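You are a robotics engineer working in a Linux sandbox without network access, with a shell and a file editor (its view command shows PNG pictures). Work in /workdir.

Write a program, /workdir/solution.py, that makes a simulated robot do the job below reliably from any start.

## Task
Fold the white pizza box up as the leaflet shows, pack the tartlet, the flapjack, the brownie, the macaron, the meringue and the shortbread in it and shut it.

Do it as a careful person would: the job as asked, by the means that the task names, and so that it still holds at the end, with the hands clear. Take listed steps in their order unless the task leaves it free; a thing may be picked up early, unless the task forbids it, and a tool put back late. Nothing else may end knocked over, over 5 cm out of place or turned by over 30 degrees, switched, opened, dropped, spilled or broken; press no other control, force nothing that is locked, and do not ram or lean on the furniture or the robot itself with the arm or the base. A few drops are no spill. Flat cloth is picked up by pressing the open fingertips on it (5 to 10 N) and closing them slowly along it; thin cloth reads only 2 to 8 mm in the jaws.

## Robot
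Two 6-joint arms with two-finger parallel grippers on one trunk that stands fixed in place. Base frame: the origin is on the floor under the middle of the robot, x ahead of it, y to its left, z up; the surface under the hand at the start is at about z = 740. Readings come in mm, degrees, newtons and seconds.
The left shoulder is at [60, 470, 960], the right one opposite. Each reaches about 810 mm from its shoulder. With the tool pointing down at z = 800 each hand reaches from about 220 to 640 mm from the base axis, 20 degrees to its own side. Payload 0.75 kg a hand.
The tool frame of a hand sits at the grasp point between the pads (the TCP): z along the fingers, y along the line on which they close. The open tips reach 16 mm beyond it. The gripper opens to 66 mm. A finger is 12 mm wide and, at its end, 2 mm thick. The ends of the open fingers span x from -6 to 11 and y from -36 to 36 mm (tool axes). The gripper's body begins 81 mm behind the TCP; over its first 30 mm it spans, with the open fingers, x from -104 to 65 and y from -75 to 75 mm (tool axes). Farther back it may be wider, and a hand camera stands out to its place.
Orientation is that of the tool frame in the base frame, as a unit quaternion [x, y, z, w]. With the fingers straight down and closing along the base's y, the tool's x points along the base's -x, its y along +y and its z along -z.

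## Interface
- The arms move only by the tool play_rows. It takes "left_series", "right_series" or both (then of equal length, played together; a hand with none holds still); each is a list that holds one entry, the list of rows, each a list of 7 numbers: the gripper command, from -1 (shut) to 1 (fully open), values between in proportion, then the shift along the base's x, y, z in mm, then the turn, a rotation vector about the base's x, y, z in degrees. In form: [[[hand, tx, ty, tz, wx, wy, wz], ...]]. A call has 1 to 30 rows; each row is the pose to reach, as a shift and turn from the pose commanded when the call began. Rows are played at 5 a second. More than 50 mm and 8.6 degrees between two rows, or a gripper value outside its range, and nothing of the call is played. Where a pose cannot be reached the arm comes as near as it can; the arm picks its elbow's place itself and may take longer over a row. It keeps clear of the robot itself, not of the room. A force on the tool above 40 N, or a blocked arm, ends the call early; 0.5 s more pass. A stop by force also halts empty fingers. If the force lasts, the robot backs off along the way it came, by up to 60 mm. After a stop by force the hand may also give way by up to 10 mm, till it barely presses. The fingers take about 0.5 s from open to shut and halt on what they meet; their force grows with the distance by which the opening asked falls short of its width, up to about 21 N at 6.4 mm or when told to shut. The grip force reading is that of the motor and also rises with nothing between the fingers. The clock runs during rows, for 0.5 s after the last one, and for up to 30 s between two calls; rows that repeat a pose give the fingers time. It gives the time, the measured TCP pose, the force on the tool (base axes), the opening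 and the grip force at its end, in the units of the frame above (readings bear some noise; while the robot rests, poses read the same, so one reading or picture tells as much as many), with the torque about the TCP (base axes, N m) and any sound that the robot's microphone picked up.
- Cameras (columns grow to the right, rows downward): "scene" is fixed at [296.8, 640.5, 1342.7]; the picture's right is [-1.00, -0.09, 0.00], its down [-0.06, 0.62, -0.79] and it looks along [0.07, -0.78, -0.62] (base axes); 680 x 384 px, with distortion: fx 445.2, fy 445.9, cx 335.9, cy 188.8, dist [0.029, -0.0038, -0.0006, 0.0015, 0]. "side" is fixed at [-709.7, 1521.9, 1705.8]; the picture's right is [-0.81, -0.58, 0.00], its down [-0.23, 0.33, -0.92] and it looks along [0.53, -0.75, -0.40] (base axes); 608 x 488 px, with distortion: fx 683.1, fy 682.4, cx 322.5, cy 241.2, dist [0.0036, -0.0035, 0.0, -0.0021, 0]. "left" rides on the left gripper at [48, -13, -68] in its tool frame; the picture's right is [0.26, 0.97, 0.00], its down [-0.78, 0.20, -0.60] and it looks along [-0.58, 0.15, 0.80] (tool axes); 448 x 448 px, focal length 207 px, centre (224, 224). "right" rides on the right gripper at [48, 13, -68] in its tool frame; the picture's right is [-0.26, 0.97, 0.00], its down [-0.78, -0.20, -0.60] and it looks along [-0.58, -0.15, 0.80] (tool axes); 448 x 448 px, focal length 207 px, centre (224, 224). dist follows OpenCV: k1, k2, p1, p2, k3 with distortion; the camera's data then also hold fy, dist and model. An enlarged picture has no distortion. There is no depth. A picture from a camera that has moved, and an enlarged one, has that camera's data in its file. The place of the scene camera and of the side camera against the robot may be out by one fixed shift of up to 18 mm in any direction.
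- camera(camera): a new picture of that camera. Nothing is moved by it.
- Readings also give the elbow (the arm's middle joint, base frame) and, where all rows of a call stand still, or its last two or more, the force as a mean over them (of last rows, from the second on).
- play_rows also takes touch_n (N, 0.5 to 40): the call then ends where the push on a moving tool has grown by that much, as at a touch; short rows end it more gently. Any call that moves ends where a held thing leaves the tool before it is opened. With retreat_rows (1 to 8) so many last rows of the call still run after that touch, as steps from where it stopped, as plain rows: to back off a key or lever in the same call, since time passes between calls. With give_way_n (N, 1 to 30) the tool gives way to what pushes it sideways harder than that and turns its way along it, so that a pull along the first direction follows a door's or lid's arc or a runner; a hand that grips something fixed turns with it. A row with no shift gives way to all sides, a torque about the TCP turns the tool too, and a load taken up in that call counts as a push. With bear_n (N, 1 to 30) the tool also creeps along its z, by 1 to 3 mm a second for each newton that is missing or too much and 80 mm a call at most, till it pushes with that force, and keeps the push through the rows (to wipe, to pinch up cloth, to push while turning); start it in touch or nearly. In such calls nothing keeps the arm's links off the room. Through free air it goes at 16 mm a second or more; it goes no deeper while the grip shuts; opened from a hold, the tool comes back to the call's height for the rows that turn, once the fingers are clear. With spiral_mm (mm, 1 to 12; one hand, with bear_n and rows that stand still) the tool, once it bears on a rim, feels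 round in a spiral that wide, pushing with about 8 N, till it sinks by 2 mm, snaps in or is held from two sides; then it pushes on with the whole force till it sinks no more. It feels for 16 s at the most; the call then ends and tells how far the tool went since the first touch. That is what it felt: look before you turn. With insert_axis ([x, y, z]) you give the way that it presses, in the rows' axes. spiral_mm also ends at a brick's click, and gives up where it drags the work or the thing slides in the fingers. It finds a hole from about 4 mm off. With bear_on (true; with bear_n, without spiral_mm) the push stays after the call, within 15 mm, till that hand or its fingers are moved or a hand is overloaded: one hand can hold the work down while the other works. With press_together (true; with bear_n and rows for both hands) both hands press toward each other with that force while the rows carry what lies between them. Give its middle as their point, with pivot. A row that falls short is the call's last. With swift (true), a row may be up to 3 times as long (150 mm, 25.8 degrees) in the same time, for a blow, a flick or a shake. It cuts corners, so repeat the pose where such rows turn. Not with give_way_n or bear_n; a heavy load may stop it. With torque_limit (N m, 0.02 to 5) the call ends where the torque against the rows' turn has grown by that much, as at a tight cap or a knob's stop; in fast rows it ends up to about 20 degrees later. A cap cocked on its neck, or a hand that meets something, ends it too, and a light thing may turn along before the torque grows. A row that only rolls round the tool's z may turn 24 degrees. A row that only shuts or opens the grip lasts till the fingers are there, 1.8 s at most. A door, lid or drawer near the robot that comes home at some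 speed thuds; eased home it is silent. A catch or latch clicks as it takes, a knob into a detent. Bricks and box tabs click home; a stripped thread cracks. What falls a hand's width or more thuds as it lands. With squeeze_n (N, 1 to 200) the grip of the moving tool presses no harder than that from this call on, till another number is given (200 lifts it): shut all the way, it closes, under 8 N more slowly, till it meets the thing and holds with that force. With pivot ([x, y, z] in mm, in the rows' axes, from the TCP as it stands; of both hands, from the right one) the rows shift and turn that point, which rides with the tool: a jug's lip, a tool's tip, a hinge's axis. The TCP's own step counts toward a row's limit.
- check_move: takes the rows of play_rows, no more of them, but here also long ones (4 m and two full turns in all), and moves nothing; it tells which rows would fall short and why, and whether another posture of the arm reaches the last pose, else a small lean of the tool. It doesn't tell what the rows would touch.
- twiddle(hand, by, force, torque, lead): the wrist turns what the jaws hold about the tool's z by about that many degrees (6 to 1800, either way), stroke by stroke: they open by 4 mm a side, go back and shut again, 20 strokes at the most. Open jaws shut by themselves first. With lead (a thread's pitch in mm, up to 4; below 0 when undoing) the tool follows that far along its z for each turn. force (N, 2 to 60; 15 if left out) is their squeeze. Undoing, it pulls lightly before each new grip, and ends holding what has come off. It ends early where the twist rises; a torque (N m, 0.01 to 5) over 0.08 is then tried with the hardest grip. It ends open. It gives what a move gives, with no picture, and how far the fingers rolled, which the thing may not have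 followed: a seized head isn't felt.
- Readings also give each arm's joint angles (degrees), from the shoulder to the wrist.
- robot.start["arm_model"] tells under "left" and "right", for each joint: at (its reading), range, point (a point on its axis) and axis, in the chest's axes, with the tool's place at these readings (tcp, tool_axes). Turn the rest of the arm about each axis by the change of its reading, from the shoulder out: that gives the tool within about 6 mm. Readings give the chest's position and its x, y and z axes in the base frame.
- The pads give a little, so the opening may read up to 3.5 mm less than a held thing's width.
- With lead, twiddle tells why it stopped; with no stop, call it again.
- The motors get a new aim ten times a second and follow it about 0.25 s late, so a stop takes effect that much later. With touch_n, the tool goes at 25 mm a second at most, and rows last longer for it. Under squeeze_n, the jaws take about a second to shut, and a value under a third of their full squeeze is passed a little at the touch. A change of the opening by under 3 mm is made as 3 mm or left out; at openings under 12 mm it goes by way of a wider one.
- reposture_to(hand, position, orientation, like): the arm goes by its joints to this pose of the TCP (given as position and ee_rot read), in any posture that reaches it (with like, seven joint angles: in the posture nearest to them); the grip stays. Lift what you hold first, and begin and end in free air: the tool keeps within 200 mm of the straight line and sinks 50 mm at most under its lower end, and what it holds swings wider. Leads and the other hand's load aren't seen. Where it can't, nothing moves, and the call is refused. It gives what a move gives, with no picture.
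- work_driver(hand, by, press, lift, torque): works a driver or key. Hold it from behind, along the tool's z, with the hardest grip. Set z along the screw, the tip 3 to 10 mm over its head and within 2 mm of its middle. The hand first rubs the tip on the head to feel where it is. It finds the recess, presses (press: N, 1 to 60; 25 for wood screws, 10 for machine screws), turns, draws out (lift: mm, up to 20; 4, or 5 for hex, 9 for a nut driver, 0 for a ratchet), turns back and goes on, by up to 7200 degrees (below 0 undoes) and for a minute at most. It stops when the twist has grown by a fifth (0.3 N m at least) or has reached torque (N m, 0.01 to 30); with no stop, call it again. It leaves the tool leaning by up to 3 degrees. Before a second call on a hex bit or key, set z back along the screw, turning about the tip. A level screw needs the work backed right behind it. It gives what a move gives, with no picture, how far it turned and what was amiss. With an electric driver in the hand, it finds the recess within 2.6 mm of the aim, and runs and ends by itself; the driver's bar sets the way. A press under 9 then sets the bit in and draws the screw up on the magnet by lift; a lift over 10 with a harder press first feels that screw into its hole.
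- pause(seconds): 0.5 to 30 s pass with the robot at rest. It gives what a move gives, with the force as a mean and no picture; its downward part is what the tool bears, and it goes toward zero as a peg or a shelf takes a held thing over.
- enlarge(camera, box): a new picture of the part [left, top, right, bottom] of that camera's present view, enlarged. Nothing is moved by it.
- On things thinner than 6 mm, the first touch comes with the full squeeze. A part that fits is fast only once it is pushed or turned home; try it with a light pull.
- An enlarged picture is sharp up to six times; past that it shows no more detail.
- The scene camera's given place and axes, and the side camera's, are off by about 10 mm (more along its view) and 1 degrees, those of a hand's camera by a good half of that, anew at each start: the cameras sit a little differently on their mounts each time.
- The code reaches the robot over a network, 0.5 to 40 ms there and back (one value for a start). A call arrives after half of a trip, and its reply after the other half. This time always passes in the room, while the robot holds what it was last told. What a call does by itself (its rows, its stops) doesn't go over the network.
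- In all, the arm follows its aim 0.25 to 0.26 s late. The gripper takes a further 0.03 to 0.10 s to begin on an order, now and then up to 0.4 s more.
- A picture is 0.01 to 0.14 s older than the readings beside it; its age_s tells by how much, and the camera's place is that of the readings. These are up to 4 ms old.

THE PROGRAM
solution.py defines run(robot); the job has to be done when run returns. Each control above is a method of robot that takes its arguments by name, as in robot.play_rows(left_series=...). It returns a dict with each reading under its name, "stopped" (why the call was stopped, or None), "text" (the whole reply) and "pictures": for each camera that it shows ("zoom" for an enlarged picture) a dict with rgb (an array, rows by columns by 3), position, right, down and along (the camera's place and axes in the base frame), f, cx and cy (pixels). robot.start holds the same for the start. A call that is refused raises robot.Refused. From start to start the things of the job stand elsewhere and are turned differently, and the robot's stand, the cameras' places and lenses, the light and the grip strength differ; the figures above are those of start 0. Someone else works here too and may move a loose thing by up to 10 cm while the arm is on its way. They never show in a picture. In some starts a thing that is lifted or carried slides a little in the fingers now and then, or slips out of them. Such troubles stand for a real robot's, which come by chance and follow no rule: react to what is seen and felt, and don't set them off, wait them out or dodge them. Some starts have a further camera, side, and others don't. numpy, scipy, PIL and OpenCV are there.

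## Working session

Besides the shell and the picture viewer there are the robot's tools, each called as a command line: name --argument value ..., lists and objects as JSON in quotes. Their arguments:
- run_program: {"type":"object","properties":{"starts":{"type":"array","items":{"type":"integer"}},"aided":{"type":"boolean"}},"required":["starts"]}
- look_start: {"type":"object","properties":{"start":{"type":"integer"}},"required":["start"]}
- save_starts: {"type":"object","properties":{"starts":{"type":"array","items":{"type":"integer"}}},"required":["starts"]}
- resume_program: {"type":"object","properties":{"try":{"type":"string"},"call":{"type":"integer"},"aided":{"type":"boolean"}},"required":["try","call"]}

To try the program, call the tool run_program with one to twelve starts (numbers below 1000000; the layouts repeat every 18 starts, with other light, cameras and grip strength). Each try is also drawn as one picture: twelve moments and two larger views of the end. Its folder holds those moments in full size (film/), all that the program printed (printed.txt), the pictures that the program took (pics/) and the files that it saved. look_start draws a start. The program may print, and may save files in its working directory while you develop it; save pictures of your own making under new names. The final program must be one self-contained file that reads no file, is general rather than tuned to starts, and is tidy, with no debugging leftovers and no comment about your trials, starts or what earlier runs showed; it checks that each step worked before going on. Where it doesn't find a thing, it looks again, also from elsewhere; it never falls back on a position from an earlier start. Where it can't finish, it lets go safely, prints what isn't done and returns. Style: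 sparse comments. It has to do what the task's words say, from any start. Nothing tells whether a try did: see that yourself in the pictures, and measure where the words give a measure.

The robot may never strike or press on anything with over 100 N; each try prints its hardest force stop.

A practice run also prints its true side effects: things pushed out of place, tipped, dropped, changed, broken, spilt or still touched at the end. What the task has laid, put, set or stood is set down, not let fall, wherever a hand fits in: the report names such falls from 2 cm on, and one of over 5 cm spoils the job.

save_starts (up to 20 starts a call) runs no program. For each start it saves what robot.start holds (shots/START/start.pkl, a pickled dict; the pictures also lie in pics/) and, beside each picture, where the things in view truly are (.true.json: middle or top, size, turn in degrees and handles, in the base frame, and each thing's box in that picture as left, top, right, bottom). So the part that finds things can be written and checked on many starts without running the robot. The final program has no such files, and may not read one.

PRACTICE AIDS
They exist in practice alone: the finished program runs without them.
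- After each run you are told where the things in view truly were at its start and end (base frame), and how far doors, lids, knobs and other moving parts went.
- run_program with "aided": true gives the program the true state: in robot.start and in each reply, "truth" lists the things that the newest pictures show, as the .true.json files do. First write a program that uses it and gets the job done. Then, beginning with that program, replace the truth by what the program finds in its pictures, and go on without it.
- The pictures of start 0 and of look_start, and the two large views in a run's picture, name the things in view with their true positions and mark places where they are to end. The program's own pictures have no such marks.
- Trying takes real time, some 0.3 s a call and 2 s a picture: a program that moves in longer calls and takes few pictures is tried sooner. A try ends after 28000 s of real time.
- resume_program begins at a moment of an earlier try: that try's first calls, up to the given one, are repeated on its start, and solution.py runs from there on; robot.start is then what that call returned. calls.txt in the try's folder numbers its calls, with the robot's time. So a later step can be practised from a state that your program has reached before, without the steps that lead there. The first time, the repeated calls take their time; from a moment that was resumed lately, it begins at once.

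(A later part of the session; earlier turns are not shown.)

```bash
cd /workdir; ls; ls runs | tail -20; cat mk0.sh; wc -l src/*; cat src/geo0.py src/kin0.py src/start0.py
```

```text
Z.pkl
an1.py
an10.py
an2.py
an3.py
an4.py
an5.py
an6.py
an7.py
an8.py
an9.py
fit5.pkl
lay.py
lp.py
mk0.sh
mont.py
pics
rect.py
runs
shots
solution.py
src
start0
tools_truth.py
truepose.npy
v
033_start0
034_start0
035_start0
036_start0
037_start0
038_start0
039_start0
040_start0
041_start0
042_start0
043_start0
044_start0
045_start0
046_start0
047_start0
048_start0
049_start0
050_start0
051_start0
052_start0
cat src/geo0.py src/kin0.py src/start0.py src/arm1.py src/prim1.py - > solution.py
python3 - "$@" >> solution.py <<'P'
import sys,glob,pickle
if len(sys.argv)>2:
    s=pickle.load(open(glob.glob(f'runs/{int(sys.argv[1]):03d}*')[0]+'/log.pkl','rb'))[0]; print('RESUME=',(int(sys.argv[2]),s[int(sys.argv[2])]))
else: print('RESUME=None')
P
  112 src/arm0.py
  117 src/arm1.py
   23 src/exp0.py
   65 src/geo0.py
   26 src/kin0.py
   65 src/prim0.py
  175 src/prim1.py
    2 src/start0.py
  585 total
import numpy as np, cv2
from scipy.spatial.transform import Rotation as Rot
def rv(v): return Rot.from_rotvec(v,degrees=True).as_matrix()
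def tf(R=None,p=(0,0,0)):
    T=np.eye(4); T[:3,3]=p
    if R is not None: T[:3,:3]=R
    return T
def about(pt,ax,deg):
    R=rv(np.asarray(ax,float)*deg); return tf(R,pt-R@np.asarray(pt,float))
def app(T,P): return np.asarray(P)@T[:3,:3].T+T[:3,3]
def camT(p): return tf(np.array([p['right'],p['down'],p['along']]).T,p['position'])
def project(p,T,P):
    c=(P-T[:3,3])@T[:3,:3]; z=np.maximum(c[...,2],1e-3); x=c[...,0]/z;y=c[...,1]/z
    if 'dist' in p:
        k1,k2,p1,p2,k3=p['dist']; r=np.minimum(x*x+y*y,3); s=1+k1*r+k2*r*r+k3*r**3
        x,y=x*s+2*p1*x*y+p2*(r+2*x*x),y*s+p1*(r+2*y*y)+2*p2*x*y
    return np.stack([p['f']*x+p['cx']-.5,p.get('fy',p['f'])*y+p['cy']-.5],-1)
half=[(0,-205.4),(40,-205.4),(41,-208.4),(70.5,-208.4),(71.5,-205.4),(95.5,-205.4),(99,-161.4),(99,-154.6),(102.6,-154.6),(102.6,-106.6),(104.5,-103.2),(104.6,-161.7),(137.5,-161.7),(147.3,-142),(147.3,-103.2),(149.6,-103.2),(149.6,103.2),(147.8,103.2),(147.8,138.5),(137.8,157.8),(105,157.8),(104.8,103.2),(101.6,106.4),(101.6,154.6),(98.2,154.6),(98.3,160.4),(106.1,162.4),(115,169.2),(127.1,185.5),(137.4,204),(137.4,335),(98.4,350),(98,357.4),(92.2,357.4),(80.8,397),(0,397)]
OUT=np.array(half+[(-x,y) for x,y in half[-2:0:-1]])
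SLOTS=[np.array([(37.8,-101.4),(37.8,-97.1),(74,-97.1),(74,-101.4)])+[dx,0] for dx in (0,-111.8)]
def samples(step=5):
    P=[];N=[]
    for poly in [OUT]+SLOTS:
        for a,b in zip(poly,np.roll(poly,-1,0)):
            L=np.linalg.norm(b-a)
            if L<8: continue
            n=max(1,int(L/step)); d=(b-a)/L
            for t in (np.arange(n)+.5)/n:
                q=a+(b-a)*t
                if 100<abs(q[0])<106 and abs(d[1])>.9 and 103<abs(q[1])<162: continue
                P.append([*q,2.8]); N.append([d[1],-d[0],0])
    return np.array(P),np.array(N)
SP,SN=samples()
FING=np.array([(5.1,0,16),(-5.1,0,16),(5.1,2.2,16),(-5.1,2.2,16),(15.5,6,-38),(17,20,-38),(26,8,-50),(26,22,-50),(-29,8,-54),(-29,22,-54),(-22,8,-72),(15,8,-72),(-22,22,-72),(15,22,-72)])
def finger_mask(p,mount,w,grow=6):
    m=np.zeros(p['rgb'].shape[:2],np.uint8)
    for s in (1,-1):
        for part in (FING[:6],FING[[0,1,2,3,4,5,8,9]],FING[4:]):
            F=(part+[0,w/2,0])*[1,s,1]
            uv=np.clip(project(p,mount,F),-3000,3000).astype(np.int32); cv2.fillConvexPoly(m,cv2.convexHull(uv),1)
    return cv2.dilate(m,np.ones((2*grow+1,)*2,np.uint8))>0
def sample(img,uv): return cv2.remap(img,uv[...,0].astype(np.float32),uv[...,1].astype(np.float32),cv2.INTER_LINEAR,borderMode=cv2.BORDER_REPLICATE)
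def fit_flat(p,T0,B,mask,ranges=(30,30,20,12,8,5,3,3),P=None,N=None,prior=(15,5),sign=1):
    g=cv2.GaussianBlur(np.log(p['rgb'].astype(np.float32).mean(2)+10),(0,0),.8); H,W=g.shape
    P=app(B,SP if P is None else P); N=(SN if N is None else N)@B[:3,:3].T
    x=np.zeros(6); cam=lambda x:tf(rv(x[3:])@T0[:3,:3],T0[:3,3]+x[:3])
    D=np.cross(N,B[:3,2])
    for r in ranges:
        T=cam(x); uv=project(p,T,P); t=project(p,T,P+D)-uv; n=np.stack([t[:,1],-t[:,0]],1); n/=np.linalg.norm(n,axis=1)[:,None]+1e-9
        n*=np.sign(((project(p,T,P+N)-uv)*n).sum(1))[:,None]
        ok=(uv>3).all(1)&(uv[:,0]<W-4)&(uv[:,1]<H-4)&((P-T[:3,3])@T[:3,2]>10)
        ok[ok]&=~mask[uv[ok,1].astype(int),uv[ok,0].astype(int)]
        k=np.arange(-r-1,r+1.1,.5); U=uv[ok,None]+k[None,:,None]*n[ok,None]
        pr=sample(g,U); gr=sign*(pr[:,:-2]-pr[:,2:])*(sample(mask.astype(np.float32),U)[:,1:-1]<.5); k=k[1:-1]
        i=np.clip((np.minimum(gr,.25)*np.exp(-.5*(k/r)**2)+.05*gr).argmax(1),1,len(k)-2); j=np.arange(len(i))
        for _ in range(3): i=np.clip(i+(gr[j,i+1]>gr[j,i])-(gr[j,i-1]>gr[j,i]),1,len(k)-2)
        a,b,c=gr[j,i-1],gr[j,i],gr[j,i+1]; d=k[i]+.25*np.clip((a-c)/np.minimum(a-2*b+c,-1e-6),-1,1)
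        good=b>.06; Pk=P[ok][good]; nk=n[ok][good]; tgt=((uv[ok]*n[ok]).sum(1)+d)[good]
        f=lambda x:(project(p,cam(x),Pk)*nk).sum(1)-tgt
        pw=np.repeat(1/np.array(prior),3)
        for it in range(4):
            e=f(x); J=np.stack([(f(x+h*.01)-e)/.01 for h in np.eye(6)],1); sc=max(r/(2+it),.6); w=1/(1+(e/sc)**2)**2/sc**2/3
            A=J.T@(J*w[:,None])+np.diag(pw**2); x=x-np.linalg.solve(A,J.T@(w*e)+pw**2*x)
    e=f(x)
    return cam(x),dict(n=int(ok.sum()),inl=int((abs(e)<1).sum()),rms=float(np.sqrt(np.mean(e[abs(e)<1]**2))),cov=np.linalg.inv(A),uv=project(p,cam(x),P[ok]),x=x)
JI=[0,1,3,4,5,6]
class Kin:
    def __init__(s,start,n):
        m=start['arm_model'][n]; s.at=np.array(m['at'])[JI]; s.pt=np.array(m['point'])[JI]+[0,0,960]
        s.ax=np.array(m['axis'])[JI]; s.ax/=np.linalg.norm(s.ax,axis=1)[:,None]; s.lim=np.array(m['range'])[JI]
        U,_,V=np.linalg.svd(np.array(m['tool_axes']).T); s.T0=tf(U@V,np.array(m['tcp'])+[0,0,960])
    def chain(s,q):
        T=np.eye(4); pts=[];axs=[]
        for i in range(6):
            pts.append(app(T,s.pt[i])); axs.append(T[:3,:3]@s.ax[i]); T=T@about(s.pt[i],s.ax[i],q[i]-s.at[i])
        return T@s.T0,np.array(pts),np.array(axs)
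    def fk(s,q): return s.chain(q)[0]
    def jac(s,q):
        T,p,a=s.chain(q); return T,np.vstack([np.cross(a,T[:3,3]-p).T*np.pi/180,a.T])
    def grav(s,q):
        T,p,a=s.chain(q)
        ms=[(1,.79,.3*p[1]+.7*p[2]),(2,.32,.65*p[2]+.35*p[4]),(3,.41,.17*p[2]+.83*p[4]),(4,.12,app(T,[0,0,-160])),(5,.62,app(T,[-25,0,-100]))]
        return np.array([sum(m*np.cross(c-p[i],[0,0,-9.81e-3])@a[i] for j,m,c in ms if j>=i) for i in range(6)])
    def ik(s,T,q):
        q=np.array(q,float)
        for _ in range(40):
            C,J=s.jac(q); e=np.r_[T[:3,3]-C[:3,3],Rot.from_matrix(T[:3,:3]@C[:3,:3].T).as_rotvec(degrees=True)]
            if abs(e).max()<.02: break
            W=np.array([1,1,1,3,3,3.]); A=J*W[:,None]; d=np.linalg.solve(A.T@A+.02*np.eye(6),A.T@(e*W))
            q=np.clip(q+d*min(1,20/abs(d).max()),s.lim[:,0],s.lim[:,1])
        return q,abs(e).max()
START0={'arm_model': {'left': {'at': [51.25, 13.56, 0.0, 82.19, 0.04, 85.56, 50.98], 'range': [[-175.0, 175.0], [-104.0, 70.0], [0.0, 0.0], [2.0, 178.0], [-175.0, 175.0], [-105.0, 126.0], [-175.0, 175.0]], 'point': [[60.0, 470.0, -48.1], [60.0, 470.0, 0.0], [60.0, 470.0, 0.0], [140.3, 370.0, 277.7], [264.8, 214.8, 257.6], [327.1, 137.2, 247.6], [325.5, 139.0, 142.9]], 'axis': [[0.0, 0.0, -1.0], [0.7799, 0.6259, 0.0], [0.0, 0.0, 0.0], [0.7799, 0.6259, 0.0], [-0.6227, 0.776, 0.1003], [0.7799, 0.6259, -0.0006], [0.0148, -0.0175, 0.9997]], 'slides': [False, False, False, False, False, False, False], 'tcp': [324.2, 140.7, 47.9], 'tool_axes': [[-0.9999, 0.0039, 0.0141], [0.0041, 0.9998, 0.0174], [-0.014, 0.0175, -0.9997]]}, 'right': {'at': [51.09, 12.06, 0.0, 79.77, 0.04, 89.39, 50.9], 'range': [[-175.0, 175.0], [-104.0, 70.0], [0.0, 0.0], [2.0, 178.0], [-175.0, 175.0], [-105.0, 126.0], [-175.0, 175.0]], 'point': [[60.0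, -470.0, -48.0], [60.0, -470.0, 0.0], [60.0, -470.0, 0.0], [135.9, -375.9, 280.9], [261.5, -220.4, 274.6], [324.3, -142.6, 271.4], [322.8, -144.3, 166.7]], 'axis': [[0.0, 0.0, 1.0], [-0.7781, 0.6281, 0.0], [0.0, 0.0, 0.0], [-0.7781, 0.6281, 0.0], [0.6278, 0.7777, -0.0318], [-0.7781, 0.6281, 0.0007], [-0.0139, -0.016, -0.9998]], 'slides': [False, False, False, False, False, False, False], 'tcp': [321.6, -145.8, 71.7], 'tool_axes': [[-0.9999, -0.0024, 0.0131], [-0.0026, 0.9999, -0.0159], [-0.0131, -0.016, -0.9998]]}}, 'pictures': {'scene': {'position': [296.8, 640.5, 1342.7], 'right': [-0.9956, -0.0941, 0.0], 'down': [-0.0582, 0.6159, -0.7857], 'along': [0.0739, -0.7822, -0.6187], 'f': 445.2, 'cx': 335.9, 'cy': 188.8, 'fy': 445.9, 'dist': [0.029, -0.0038, -0.0006, 0.0015, 0.0], 'model': 'radial', 'age_s': 0.045}, 'side': {'position': [-709.7, 1521.9, 1705.8], 'right': [-0.8145, -0.5802, 0.0], 'down': [-0.2326, 0.3266, -0.9161], 'along': [0.5315, -0.7462, -0.401], 'f': 683.1, 'cx': 322.5, 'cy': 241.2, 'fy': 682.4, 'dist': [0.0036, -0.0035, 0.0, -0.0021, 0.0], 'model': 'radial', 'age_s': 0.04}}}
START0['pictures']['scene']['rgb']=np.zeros((384,680));START0['pictures']['side']['rgb']=np.zeros((488,608))
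```

```bash
cd /workdir; cat src/arm1.py; cat src/prim1.py
```

```text
import pickle,time,os
np.set_printoptions(suppress=True,linewidth=200,precision=1)
CAL={'right':([0.97,-0.22,0.44,-3.85,-2.78,1.53],[-7.1,5.5,-1.5,-.3,-.3,.1]),'left':([0.2,1.43,-0.27,-0.16,-2.14,2.67],[-6.1,-.6,1.2,-.2,-1,0])}
def rvec(R): return Rot.from_matrix(R).as_rotvec(degrees=True)
def down(yaw=0,tilt=(0,0,0)): return rv(tilt)@rv([0,0,yaw])@np.diag([-1.,1,-1])
def lerp(A,B,t): return tf(rv(t*rvec(B[:3,:3]@A[:3,:3].T))@A[:3,:3],A[:3,3]+t*(B[:3,3]-A[:3,3]))
def gap(A,B): return np.linalg.norm(A[:3,3]-B[:3,3]),np.linalg.norm(rvec(A[:3,:3]@B[:3,:3].T))
class W: last=None; n=0; snap={}; arms={}; robot=None; ang={}; log=[]
BOX=tf(rv([0,0,-174.6]),[452.2,-228.2,740])
def call(name,**kw):
    W.n+=1; r=getattr(W.robot,name)(**kw)
    if 'right_position' in r: W.last=r
    return r
def snap(): W.snap[W.n]=pickle.dumps((BOX,W.ang,{n:{k:v for k,v in a.__dict__.items() if k!='K'} for n,a in W.arms.items()},{k:v for k,v in W.last.items() if k not in('pictures','truth')}))
KP=np.array([1.5,4.8,4.0,1.0,1.9,.3]); SAG=np.array([0,-.14,-.16,-.7,-.4,0]); BAND=np.array([.26,.17,.2,.22,.18,.33]); BANDG=np.array([0,.078,.11,0,0,0])
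class Arm:
    def __init__(s,n,st=None):
        s.n=n; s.K=Kin(START0,n); W.arms[n]=s
        if st: s.__dict__.update(st); return
        s.off=np.array(CAL[n][0]); b=CAL[n][1]; s.B=tf(None,b[:3]+s.K.pt[1])@tf(rv(b[3:]))@tf(None,-s.K.pt[1])
        s.w=W.last[n+'_width']; s.trim=np.zeros((2,6)); s.z=np.zeros(6); s.sync()
    def sync(s):
        s.cmd=tf(None,[0,0,6])@s.read()
        call('reposture_to',hand=s.n,position=s.cmd[:3,3].tolist(),orientation=Rot.from_matrix(s.cmd[:3,:3]).as_quat().tolist(),like=W.last[s.n+'_joint angles'])
        s.qp=s.q(); s.qc=s.K.ik(s.cmd,s.qp)[0]; s.goal=s.true(); s.loaded=False; s.synced=True
    def read(s): return tf(Rot.from_quat(W.last[s.n+'_ee_rot']).as_matrix(),W.last[s.n+'_position'])
    def q(s):
        q=np.array(W.last[s.n+'_joint angles'])[JI]; T,J=s.K.jac(q); A=s.read(); w=np.array([1,1,1,.8,.8,.8])
        e=np.r_[A[:3,3]-T[:3,3],rvec(A[:3,:3]@T[:3,:3].T)]; J=J*w[:,None]
        return q+np.linalg.solve(J.T@J+np.eye(6),J.T@(e*w))
    def true(s): return s.B@s.K.fk(s.q()+s.off)
    def width(s): return W.last[s.n+'_width']
    def force(s): return np.array(W.last[s.n+'_ft_force'])
    def solve(s,T,q):
        q,e=s.K.ik(np.linalg.inv(s.B)@T,q+s.off)
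        if e>1: print('UNREACHABLE',s.n,round(e,1))
        return q-s.off
    def offset(s,q,z,tau=0):
        g=s.K.grav(q); return SAG*g+(BAND+BANDG*abs(g-tau))*z+tau/KP
    def play(s,Ts,ws=None,tag='',press=0,at=0,**kw):
        Fs=np.array(press,float); Fs=np.array([0,0,-Fs]) if Fs.ndim==0 else Fs
        Fs=np.broadcast_to(Fs,(len(Ts),3))@BOX[:3,:3].T; loaded=bool(Fs.any())
        q0=s.q(); q=s.qp if loaded and s.loaded else q0; prev=s.cmd; rows=[]; run=np.zeros(6)
        for i,T in enumerate(Ts):
            qn=s.solve(T,q); d=qn-q; q=qn; w0=s.w; run=np.where(run*d<0,0,run)+d
            if ws is not None: s.w=float(np.clip(ws[i],0,66))
            s.z=np.sign(d)+(s.z-np.sign(d))*np.exp(-abs(d)/(.25 if loaded else .06))
            J=s.K.jac(q)[1]; tau=J[:3].T@Fs[i]*.0573+J[3:].T@np.cross(T[:3,:3]@[0,at*s.w/2,16],Fs[i])/1000
            s.qc=q+s.offset(q,s.z,tau)+s.trim[0]*(1-s.z)/2+s.trim[1]*(1+s.z)/2; C=s.K.fk(s.qc)
            n=int(max(1,*np.ceil(np.array(gap(prev,C))/[48,8.3])))
            rows+=[(lerp(prev,C,k/n),w0+(s.w-w0)*k/n) for k in range(1,n+1)]; prev=C
        s.qp=q; s.goal=Ts[-1]; s.loaded=loaded
        while rows:
            now,rows=rows[:30],rows[30:]
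            call('play_rows',**{s.n+'_series':[[[w/33-1,*map(float,C[:3,3]-s.cmd[:3,3]),*map(float,rvec(C[:3,:3]@s.cmd[:3,:3].T))] for C,w in now]]},**kw); s.cmd=now[-1][0]
            if W.last['stopped']: break
        q=s.q(); s.report(tag)
        if 'measured one' in W.last['text']: s.cmd=s.read(); s.qc=s.qp=q; s.goal=s.true(); s.synced=False
        elif not loaded:
            s.trim*=np.exp(-abs(q-q0)/30)
            e=np.clip(s.qc-q-s.offset(q,s.z),-1,1)
            for k,sg in enumerate((-1,1)): s.trim[k]+=np.where((s.z*sg>.7)&((run*sg>.08)),.7*(e-s.trim[k]),0)
        snap(); return W.last
    def report(s,tag=''):
        T=s.true(); G=s.goal; tip=[0,0,16]; Rb=BOX[:3,:3].T
        extra=[l for l in W.last['text'].split('\n') if 'sound' in l or 'heard' in l or 'click' in l]
        W.log.append((W.n,s.n,tag,T,G,s.qc,{k:v for k,v in W.last.items() if k not in('pictures','truth')}))
        if tag or extra or W.last['stopped']:
            print(f"#{W.n}",s.n[0],tag,app(np.linalg.inv(BOX),app(T,tip)).round().astype(int),'e',Rb@(app(T,tip)-app(G,tip)),'%.1f'%gap(T,G)[1],'F',(Rb@s.force()).round().astype(int),'w',s.width(),W.last[s.n+'_finger_force'],(W.last['stopped'] or '')[:70],*extra)
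    def path(s,T,step=30,astep=7,hold=0):
        A=s.goal; n=int(max(1,*np.ceil(np.array(gap(A,T))/[step,astep])))
        return [lerp(A,T,min(i,n)/n) for i in range(1,n+1+hold)]
    def go(s,T,w=None,step=30,astep=7,hold=0,**kw):
        Ts=s.path(T,step,astep,hold); s.play(Ts,None if w is None else [w]*len(Ts),**kw)
    def fly(s,T,w=None):
        if not s.synced: s.sync()
        q0=s.q(); p=T[:3,3]-s.K.pt[1]; az=np.degrees(np.arctan2(p[1],p[0])); sg=s.K.ax[0,2]
        yaw=np.degrees(np.arctan2(-T[1,0]-T[0,1],T[1,1]-T[0,0])); q1=s.solve(T,[sg*az,20,80,0,80,np.clip(sg*((az-yaw+180)%360-180),-170,170)])
        A=s.true(); n=int(max(1,abs(q1-q0).max()/7.5,gap(A,T)[0]/35)+1); Ts=[]
        for t in np.arange(1,n+1)/n: C=s.B@s.K.fk(q0+(q1-q0)*t+s.off); C[:3,3]=A[:3,3]+t*(T[:3,3]-A[:3,3]); Ts.append(C)
        s.play(Ts,None if w is None else [w]*n)
    def settle(s,n=2,tol=.8):
        for _ in range(n):
            if np.linalg.norm(app(s.true(),[0,0,16])-app(s.goal,[0,0,16]))<tol and gap(s.true(),s.goal)[1]<.35: break
            s.play([s.goal])
def tipT(P,R,y=0):
    R=BOX[:3,:3]@R; return tf(R,app(BOX,P)-R@[0,y,16])
def zoom(P,half=110,cam='scene'):
    p=START0['pictures'][cam]; P=app(BOX,P); u,v=project(p,camT(p),P); h=half*p['f']/np.linalg.norm(P-p['position']); H,Wd=p['rgb'].shape[:2]; w=h*Wd/H
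    r=call('enlarge',camera=cam,box=[int(max(0,u-w)),int(max(0,v-h)),int(min(Wd,u+w)),int(min(H,v+h))]); angles(r); return r
def angles(r):
    if r.get('seen'): return
    r['seen']=1
    T=r.get('truth') or []; A={t['name'][16:]:t['now'] for t in T if 'now' in t}
    print('   ',{k:v for k,v in A.items() if abs(v)>.4 and abs(v-W.ang.get(k,0))>.15 or abs(v-W.ang.get(k,0))>.5},*[('tilt',t['tilt']) for t in T if t['name']=='white pizza box' and t['tilt']]); W.ang.update(A)
def hz(n='right',box=(100,60,360,320)):
    r=call('enlarge',camera=n,box=list(box)); angles(r); return r
PIV={'':(0,0),'right side':(101.5,0),'left side':(-101.5,0),'front wall':(0,-106.6),'back wall':(0,106.4),'lid':(0,154.6)}
def rebox(r=None):
    r=r or call('camera',camera='side'); angles(r); A=[];B=[];ya=[]
    for t in r.get('truth') or []:
        k=t['name'][16:]
        if t['name'].startswith('white') and k in PIV and (k!='lid' or abs(W.ang.get('back wall',0))<3): A.append(PIV[k]); B.append(t.get('pivot',t['centre'])[:2])
        if t['name']=='white pizza box': ya=t['yaw']
    if not A: print('no box'); return
    A=np.array(A,float);B=np.array(B,float); a=A-A.mean(0); b=B-B.mean(0)
    y=np.degrees(np.arctan2((a[:,0]*b[:,1]-a[:,1]*b[:,0]).sum(),(a*b).sum())) if len(A)>1 else ya
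    BOX[:3,:3]=rv([0,0,y]); BOX[:2,3]=B.mean(0)-BOX[:2,:2]@A.mean(0); print('    box',BOX[:2,3],round(y,1),len(A)); snap()
def view(P=(0,0,20),half=170,cam='scene'): rebox(zoom(P,half,cam))
def inbox(A): return np.linalg.inv(BOX)@A.true()
def run(robot):
    W.robot=robot; W.last=robot.start
    if RESUME:
        B,W.ang,st,W.last=pickle.loads(RESUME[1]); BOX[:]=B; W.n=RESUME[0]; R=Arm('right',st['right']); L=Arm('left',st['left'])
    else: R=Arm('right'); L=Arm('left')
    try: main(R,L)
    finally: pickle.dump((W.snap,W.log),open('log.pkl','wb'))
class Stopped(Exception): pass
def cs(a): return np.array([np.cos(np.radians(a)),np.sin(np.radians(a))])
def polar(th,r,off=1.4): return np.array([0,1.4])+r*cs(th)+off*cs(th-90)
class Flap:
    def __init__(s,A,name,H,deg,L,sgn=1,lean=0):
        s.A=A; s.name=name; s.F=tf(rv([0,0,deg]),[*H,0]); s.L=L; s.sgn=sgn; s.lean=lean; s.dz=0; s.dpsi=0
    def P(s,x,psi,w,z=2.8):
        lam=s.lean*np.clip(psi/25,0,1); R=s.F[:3,:3]@rv([0,-psi-s.dpsi,0])@rv([lam,0,0])@down(-90*s.sgn)
        return tipT(app(s.F,[x,0,z+s.dz+2.2*max(0,cs(psi)[1])+5.1*abs(cs(lam)[1])*cs(psi)[0]]),R,-s.sgn*w/2)
    def tip(s,side):
        return app(np.linalg.inv(BOX@s.F)@s.A.true(),[0,side*s.sgn*s.A.width()/2,16])
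    def look(s,half=60): return zoom(app(s.F,[10,0,20]),half)
    def play(s,seq,tag="",**kw):
        Ts=[];ws=[];Fs=[]; prev=s.state
        for now in seq:
            now=np.array(now,float); n=int(max(1,*np.ceil(abs(now-prev)[:3]/[8,6,8])))
            for t in np.arange(1,n+1)/n:
                x,p,w,q,N,P=prev*(1-t)+t*now; Ts.append(s.P(x,p,w)); ws.append(w-q); Fs.append(s.F[:3,:3]@[-P,0,-N])
            prev=now
        s.state=prev; s.A.play(Ts,ws,press=Fs,at=-s.sgn,tag=tag,**kw)
    def hover(s,x,psi,w,high=None):
        A=s.A
        if high: A.fly(s.P(x,psi,w,high),w=w)
        A.go(s.P(x,psi,w,8),w=w,step=15); A.settle(2,1); s.state=np.array([x,psi,w,0,0,0.])
    def touch(s,x,th,psi):
        e=polar(th,s.L)-[x,2.8]; d=e@cs(psi+90); return e@cs(psi)-.115*max(d,0),d
    def roll(s,x,th0,psi0,psis):
        from scipy.optimize import brentq
        d0=s.touch(x,th0,psi0)[1]; out=[]
        for a in psis:
            th=brentq(lambda t:s.touch(x,t,a)[1]-d0,a-20,a+90); out.append((a,s.touch(x,th,a)[0],th))
        return out
    def st(s): print('      out',s.tip(1),'in',s.tip(-1))
    def step(s,seq,N,P=0,**kw):
        s.play([(x,a,w,q,N+s.bias,P) for x,a,w,q in seq],**kw); s.bias=float(np.clip(s.bias+.6*(N-s.A.force()[2]),-6,14))
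        if W.last['stopped']: raise Stopped
    def feel(s,x=-12,high=70):
        w=min(65.5,s.L-x+6); v=-np.degrees(2.8/w); s.dz=s.dpsi=0; s.bias=3; s.rest=0
        s.hover(x,v-2,w,high)
        s.A.go(s.P(x,v-2,w,2.8+w*.035),press=10,at=s.sgn); s.h1=s.tip(1)[2]
        s.play([(x,v+2,w,0,12,0)]); s.h2=s.tip(-1)[2]
        s.dz=s.h2-2.8; s.dpsi=np.degrees((s.h1-s.dz)/w); print('   dz %.1f dpsi %.1f'%(s.dz,s.dpsi))
    def outer(s,x,w):
        return s.P(x,-np.degrees(2.8/w)-2,w,2.8+w*.035)
    def stroke(s,x,*a,**k):
        try: return s.stroke1(x,*a,**k)
        except Stopped:
            A=s.A; A.play([A.goal]*2,[66,66],squeeze_n=200); A.go(tf(None,[0,0,40])@A.goal); A.sync(); s.hover(x,-5,66); s.bias=0; return 0
    def stroke1(s,x,psis,G,N,P,drag=.6,first=False):
        A=s.A; w0=s.L-x; w=min(65.5,w0+6); v=-np.degrees(2.8/w0); up=tf(None,[0,0,6]); x0=x+w0+5-w
        A.play([up@A.goal,up@s.outer(x0,w),up@s.outer(x0,w)],[s.state[2],w,w],squeeze_n=200)
        A.play([s.outer(x0,w)]*2+[s.outer(x-1,w0),s.outer(x-3,w0),s.outer(x-4,w0)],[w,w,w0,w0,w0],press=[s.F[:3,:3]@f for f in np.array([[0,0,-7]]*2+[[-3,0,-7]]*3)],at=s.sgn)
        s.x=x; x=s.tip(-1)[0]; s.state=np.array([x,v-2,w0,0,8,2]); a0=v-.15 if first else v+1.5
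        for i in range(3):
            s.step([(x,a0,w0,0)],N-3,2); o,k=s.tip(1)[2]-s.h1,s.tip(-1)[2]-s.h2
            if not first or k<.3 and o<.25 and abs(A.force()[2]-N+3)<5: break
            a0-=np.degrees((o-k)/w0)+.1*np.sign(o-k)*(max(o,k)>.25)
        s.state[3]=100; s.step([(x,a0,w0,100)]*4,N-3,P/2,squeeze_n=G); log=['%.1f'%(A.width()-w0)]
        for seg in psis:
            w=A.width(); p=s.state[1]
            if w<.8 or first and w<w0-10: break
            x=s.tip(-1)[0]; s.state[[0,2]]=x,w; f=lambda a:max(w-(cs(p+4)[0]-cs(a+4)[0])*14,min(w,2.6))
            s.step([(x-drag*(i+1)/len(seg),a,f(a),100) for i,a in enumerate(seg)],N if w>8 else 8,P if w>8 else 0)
            log.append('%d:%.1f/%d'%(seg[-1],A.width(),A.force()[2]))
        print('   x %.1f seat %.1f %.1f bias %.0f'%(x-s.x,o,k,s.bias),*log); s.look()
        return A.width()
    def back(s,w2=64):
        x=s.tip(-1)[0]; a=s.state[1]; w=s.A.width(); s.state=np.array([x,a,w,0,10,0]); X=s.x if w>20 else -3
        s.play([(x,a,w+4,0,6,0),(x,a,w+6,0,5,0),(x,a*.8,max(w+6,w2-12),0,5,0),((x+X)/2,a/3,w2,0,6,0),(X,0,w2,0,6,0),(X,0,w2,0,6,-2)],squeeze_n=200)
        s.A.go(tf(None,[0,0,8])@s.A.goal); rebox()
    def fold(s,hold=30):
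        s.feel(); x=-12 if s.L>44 else -15
        for i in range(6):
            w=s.stroke(x,[[-2,-1],[0,1.5,3],[5,7,9],[11,13,15],[17,19,21],[23,25]],12,21,7,first=True); s.back()
            if w>s.L-x-10: break
        for i in range(4):
            w=s.stroke(x,np.linspace(2,48,12).reshape(4,3),12,17,5,1)
            if i and w>8:
                x1=s.tip(-1)[0]; s.step([(x1,48,w/2,100),(x1,48,3,100),(x1,48,3,100),(x1,48,3,100)],10,squeeze_n=200,tag='shut'); w=s.A.width()
            if .8<w<8: break
            s.back()
        x1=s.tip(-1)[0]; s.step([(x1,50,3,100)]*2,10,squeeze_n=200,tag='pinch'); s.look()
        if hold: call('pause',seconds=hold); s.look()
        s.back(60); s.away()
    def flatten(s,rho,top=150,wait=12,high=None):
        A=s.A; xa=max(s.L*cs(rho)[0]+8-59,5-s.L); s.bias=0
        if high: A.fly(s.P(xa,15,65,high),w=65)
        A.go(s.P(xa,15,65,s.L),w=65); A.go(s.P(xa,15,65,8),step=15); s.state=np.array([xa,15,65,0,0,0.])
        s.step([(xa,15,65,0)]*2,16); seq=[]
        for a in np.linspace(rho,top,10):
            d=polar(a,-xa*.66)-[xa,4]; seq.append((xa,min(44,np.degrees(np.arctan2(d[1],d[0]))),min(65,np.hypot(*d)),0))
        s.step(seq,16,tag='over'); s.look(); o=s.tip(1)[[0,2]]; psi,w=seq[-1][1:3]; w1=s.L*.4+14; Ts=[];ws=[]
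        for t in np.linspace(0,1,9)[1:]:
            p=psi+(8-psi)*min(1,t*1.15); k=w+(w1-w)*min(1,t*1.3); i=o+[-3*t,(8-o[1])*t*t]-k*cs(p)
            Ts.append(s.P(i[0],p,k,i[1]-2.2*cs(p)[1])); ws.append(k)
        A.play(Ts+Ts[-1:],ws+ws[-1:],press=[[0,0,-f] for f in np.linspace(10,20,9)],at=s.sgn,tag='flat'); s.look(); call('pause',seconds=wait); s.look()
        A.play(Ts[::-1],ws[::-1],press=6,at=s.sgn); x=s.tip(-1)[0]
        s.step([(x,*q[1:]) for q in seq[-1:1:-1]]+[(x,20,65,0)],9); A.go(s.P(x,20,65,10),hold=1); A.go(s.P(x,15,65,s.L+25),step=15)
    def away(s):
        s.A.go(tf(None,[0,0,70])@s.A.goal,step=20)
def lean(n,P,deg):
    u=np.array([60,470 if n=='left' else -470,0])-app(BOX,P); u[2]=0; u/=np.linalg.norm(u)
    return BOX[:3,:3].T@down(np.degrees(np.arctan2(-u[1],-u[0])),np.cross([0,0,1],u)*deg)
def hold(A,P,deg=25,F=22,R=None):
    R=lean(A.n,P,deg) if R is None else R; P=np.array(P,float)
    A.fly(tipT(P+[0,0,60],R),w=0); A.go(tipT(P+[0,0,10],R),step=15); A.go(tipT(P,R),press=F,hold=1,tag='hold')
def unhold(A,h=60):
    A.go(tf(None,[0,0,8])@A.goal,hold=1); A.go(tf(None,[0,0,h])@A.goal)
def roll(A,T):
    p=T[:3,3]-A.K.pt[1]; az=np.degrees(np.arctan2(p[1],p[0])); yaw=np.degrees(np.arctan2(-T[1,0]-T[0,1],T[1,1]-T[0,0]))
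    return (az-yaw+180)%360-180
def ear(A,sx,sy,wait=15,N=20):
    S=np.array([sx,sy])
    def P(a,g,w,psi,z=0):
        c=cs(g)*S; R=rv([0,0,np.degrees(np.arctan2(c[1],c[0]))])@rv([0,-psi,0])@down(-90*sgn)
        return tipT([*(a+[101.5,103.2])*S,2.8+z],R,-sgn*w/2)
    def sweep(a,gs,N,tag=''):
        ws=[np.clip(-a@cs(g)+np.sqrt((a@cs(g))**2+100),11,65) for g in gs]
        A.play([P(a,g,w,np.interp(w,[9,30],[3,7])) for g,w in zip(gs,ws)],ws,press=N,at=-sgn,tag=tag); return gs[-1],ws[-1],7
    a=np.array([-36,5.]); b=np.array([-33,-27.])
    sgn=1; sgn=1 if abs(roll(A,P(a,80,64,0)))<90 else -1
    A.fly(P(a,25,65,7,70),w=65); A.go(P(a,25,65,7,8),step=15); A.go(P(a,25,65,7),press=N,at=-sgn,hold=1,tag='')
    sweep(a,[*np.linspace(29,84,12),84],N); zoom([sx*90,sy*100,20],80)
    e=sweep(a,[*np.linspace(78,42,7),42],N/2); A.go(P(a,*e,7),hold=1); rebox()
    A.go(P(b,72,65,7,7),w=65,step=10); A.go(P(b,72,65,7),press=N,at=-sgn,hold=1,tag='')
    sweep(b,[*np.linspace(77,130,12),130],N); zoom([sx*90,sy*100,20],80)
    call('pause',seconds=wait)
    e=sweep(b,[*np.linspace(124,84,8),84],N/2)
    A.go(P(b,*e,8)); A.go(P(b,*e,70),step=20)
def drag(A,P,to,yaw,N=8):
    P=np.array([*P,2.8]); R=down(90); R=R if abs((BOX[:3,:3]@R)[0,0]+1)<1 else down(-90)
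    A.fly(tipT(P+[0,0,60],R),w=64); A.go(tipT(P+[0,0,8],R),step=15); A.go(tipT(P,R),press=N,hold=1)
    d=np.r_[to,740]-BOX[:3,3]; BOX[:]=tf(rv([0,0,yaw]),[*to,740]); A.go(tipT(P,R),press=BOX[:3,:3].T@(d/np.linalg.norm(d)*.45*N-[0,0,N]),step=12,astep=1.5,hold=1,tag='drag'); unhold(A); rebox()
def pin(A,P,lean=20,F=24,yaw=90):
    R=rv([-lean,0,0])@down(yaw); P=np.array([*P,2.8+5*cs(lean)[1]])
    print('roll',roll(A,tipT(P,R)))
    A.fly(tipT(P+[0,0,80],R),w=60); A.go(tipT(P+[0,0,8],R),step=15); A.go(tipT(P,R),press=F,hold=1,tag='pin')
class Front:
    def __init__(s,A,x=0):
        s.A=A; s.x=x; s.sgn=1; s.F=np.zeros(3); s.side=1; s.dz=0; s.lean=0
        if abs(roll(A,s.P(0,50,0,0)))>90: s.sgn=-1
    def P(s,y,z,tau,w):
        return tipT([s.x,y-106.6,z+s.dz],rv([0,0,-90])@rv([0,tau,0])@rv([s.lean,0,0])@down(-90*s.sgn),-s.side*s.sgn*w/2)
    def tip(s): return app(inbox(s.A),[0,-s.side*s.sgn*s.A.width()/2,16])+[0,106.6,-s.dz]
    def track(s,seq,gain=.7,lim=27,tag='',**kw):
        Ts=[];ws=[]
        for now in seq:
            now=np.array(now,float); n=int(max(1,*np.ceil(abs(now-s.state)/[7,7,5,10])))
            for t in np.arange(1,n+1)/n: x=s.state*(1-t)+t*now; Ts.append(s.P(*x)); ws.append(x[3])
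            s.state=now
        s.A.play(Ts,ws,press=s.F+1e-6,at=-s.side*s.sgn,**kw); t=s.tip(); e=np.array([s.x,*now[:2]])-t
        print('  ',now.astype(int),'tip',t.round().astype(int),'ff',s.F[1:].round().astype(int),'F',(BOX[:3,:3].T@s.A.force()).round().astype(int),'w',s.A.width())
        s.F[1:]+=gain*e[1:]; s.F*=min(1,lim/(np.linalg.norm(s.F)+1e-9))
        if W.last['stopped']: raise Stopped
    def look(s): zoom([0,-110,40],110)
    def at(s,*x): s.state=np.array(x,float); s.F[:]=0; s.A.go(s.P(*x),w=x[3],step=15)
    def lift(s):
        A=s.A; s.side=-1; t=(27,60); A.fly(s.P(-110,70,*t),w=60); s.at(-110,8,*t); A.settle()
        s.F[:]=0,0,-7; s.track([(-110,1,*t)]*2,0); s.dz+=s.tip()[2]-1
        for k in range(4):
            s.F[:]=0,4,-7; s.track([(-105,1,*t),(-96,1,*t),(-96,1,*t)],0)
            s.F[:]=0,8,-5; s.track([(-94,1,*t)]*2,0)
            if s.tip()[1]>-94: break
            s.F[:]=0,9,0; s.track([(y,z,*t) for y,z in ((-99,3),(-99,6),(-98.5,10),(-98,14),(-97,18),(-95,22),(-92,26),(-88,30),(-86-k,33))],0); s.look()
            call('pause',seconds=3); s.F[:]=0; s.track([(-100,20,*t),(-110,8,*t)],0); s.look()
            s.F[:]=0,0,-7; s.track([(-110,1,*t)]*2,0)
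        s.F[:]=0,6,-2; s.track([(-80,2,*t),(-66,6,*t)],0); s.look()
        s.F[:]=0,5,3; s.track([(-56,16,*t),(-46,28,*t),(-30,40,*t),(-18,44,*t)],0); s.look()
        s.F[:]=0; s.track([(-50,40,*t),(-90,40,*t)],0); s.at(-125,70,*t); s.side=1; s.look()
    def over(s):
        s.at(-115,70,30,0); s.at(-108,20,30,0)
        s.F[:]=0,3,0; s.track([(-75,35,30,0),(-55,52,30,0),(-35,64,30,0),(-15,76,30,0)],0)
        s.track([(0,80,30,0),(12,80,30,14)]); s.look()
        for p in [(24,74,30,30),(34,63,30,42),(38,50,30,48),(39,44,28,48)]:
            s.track([p],.5); s.look()
```

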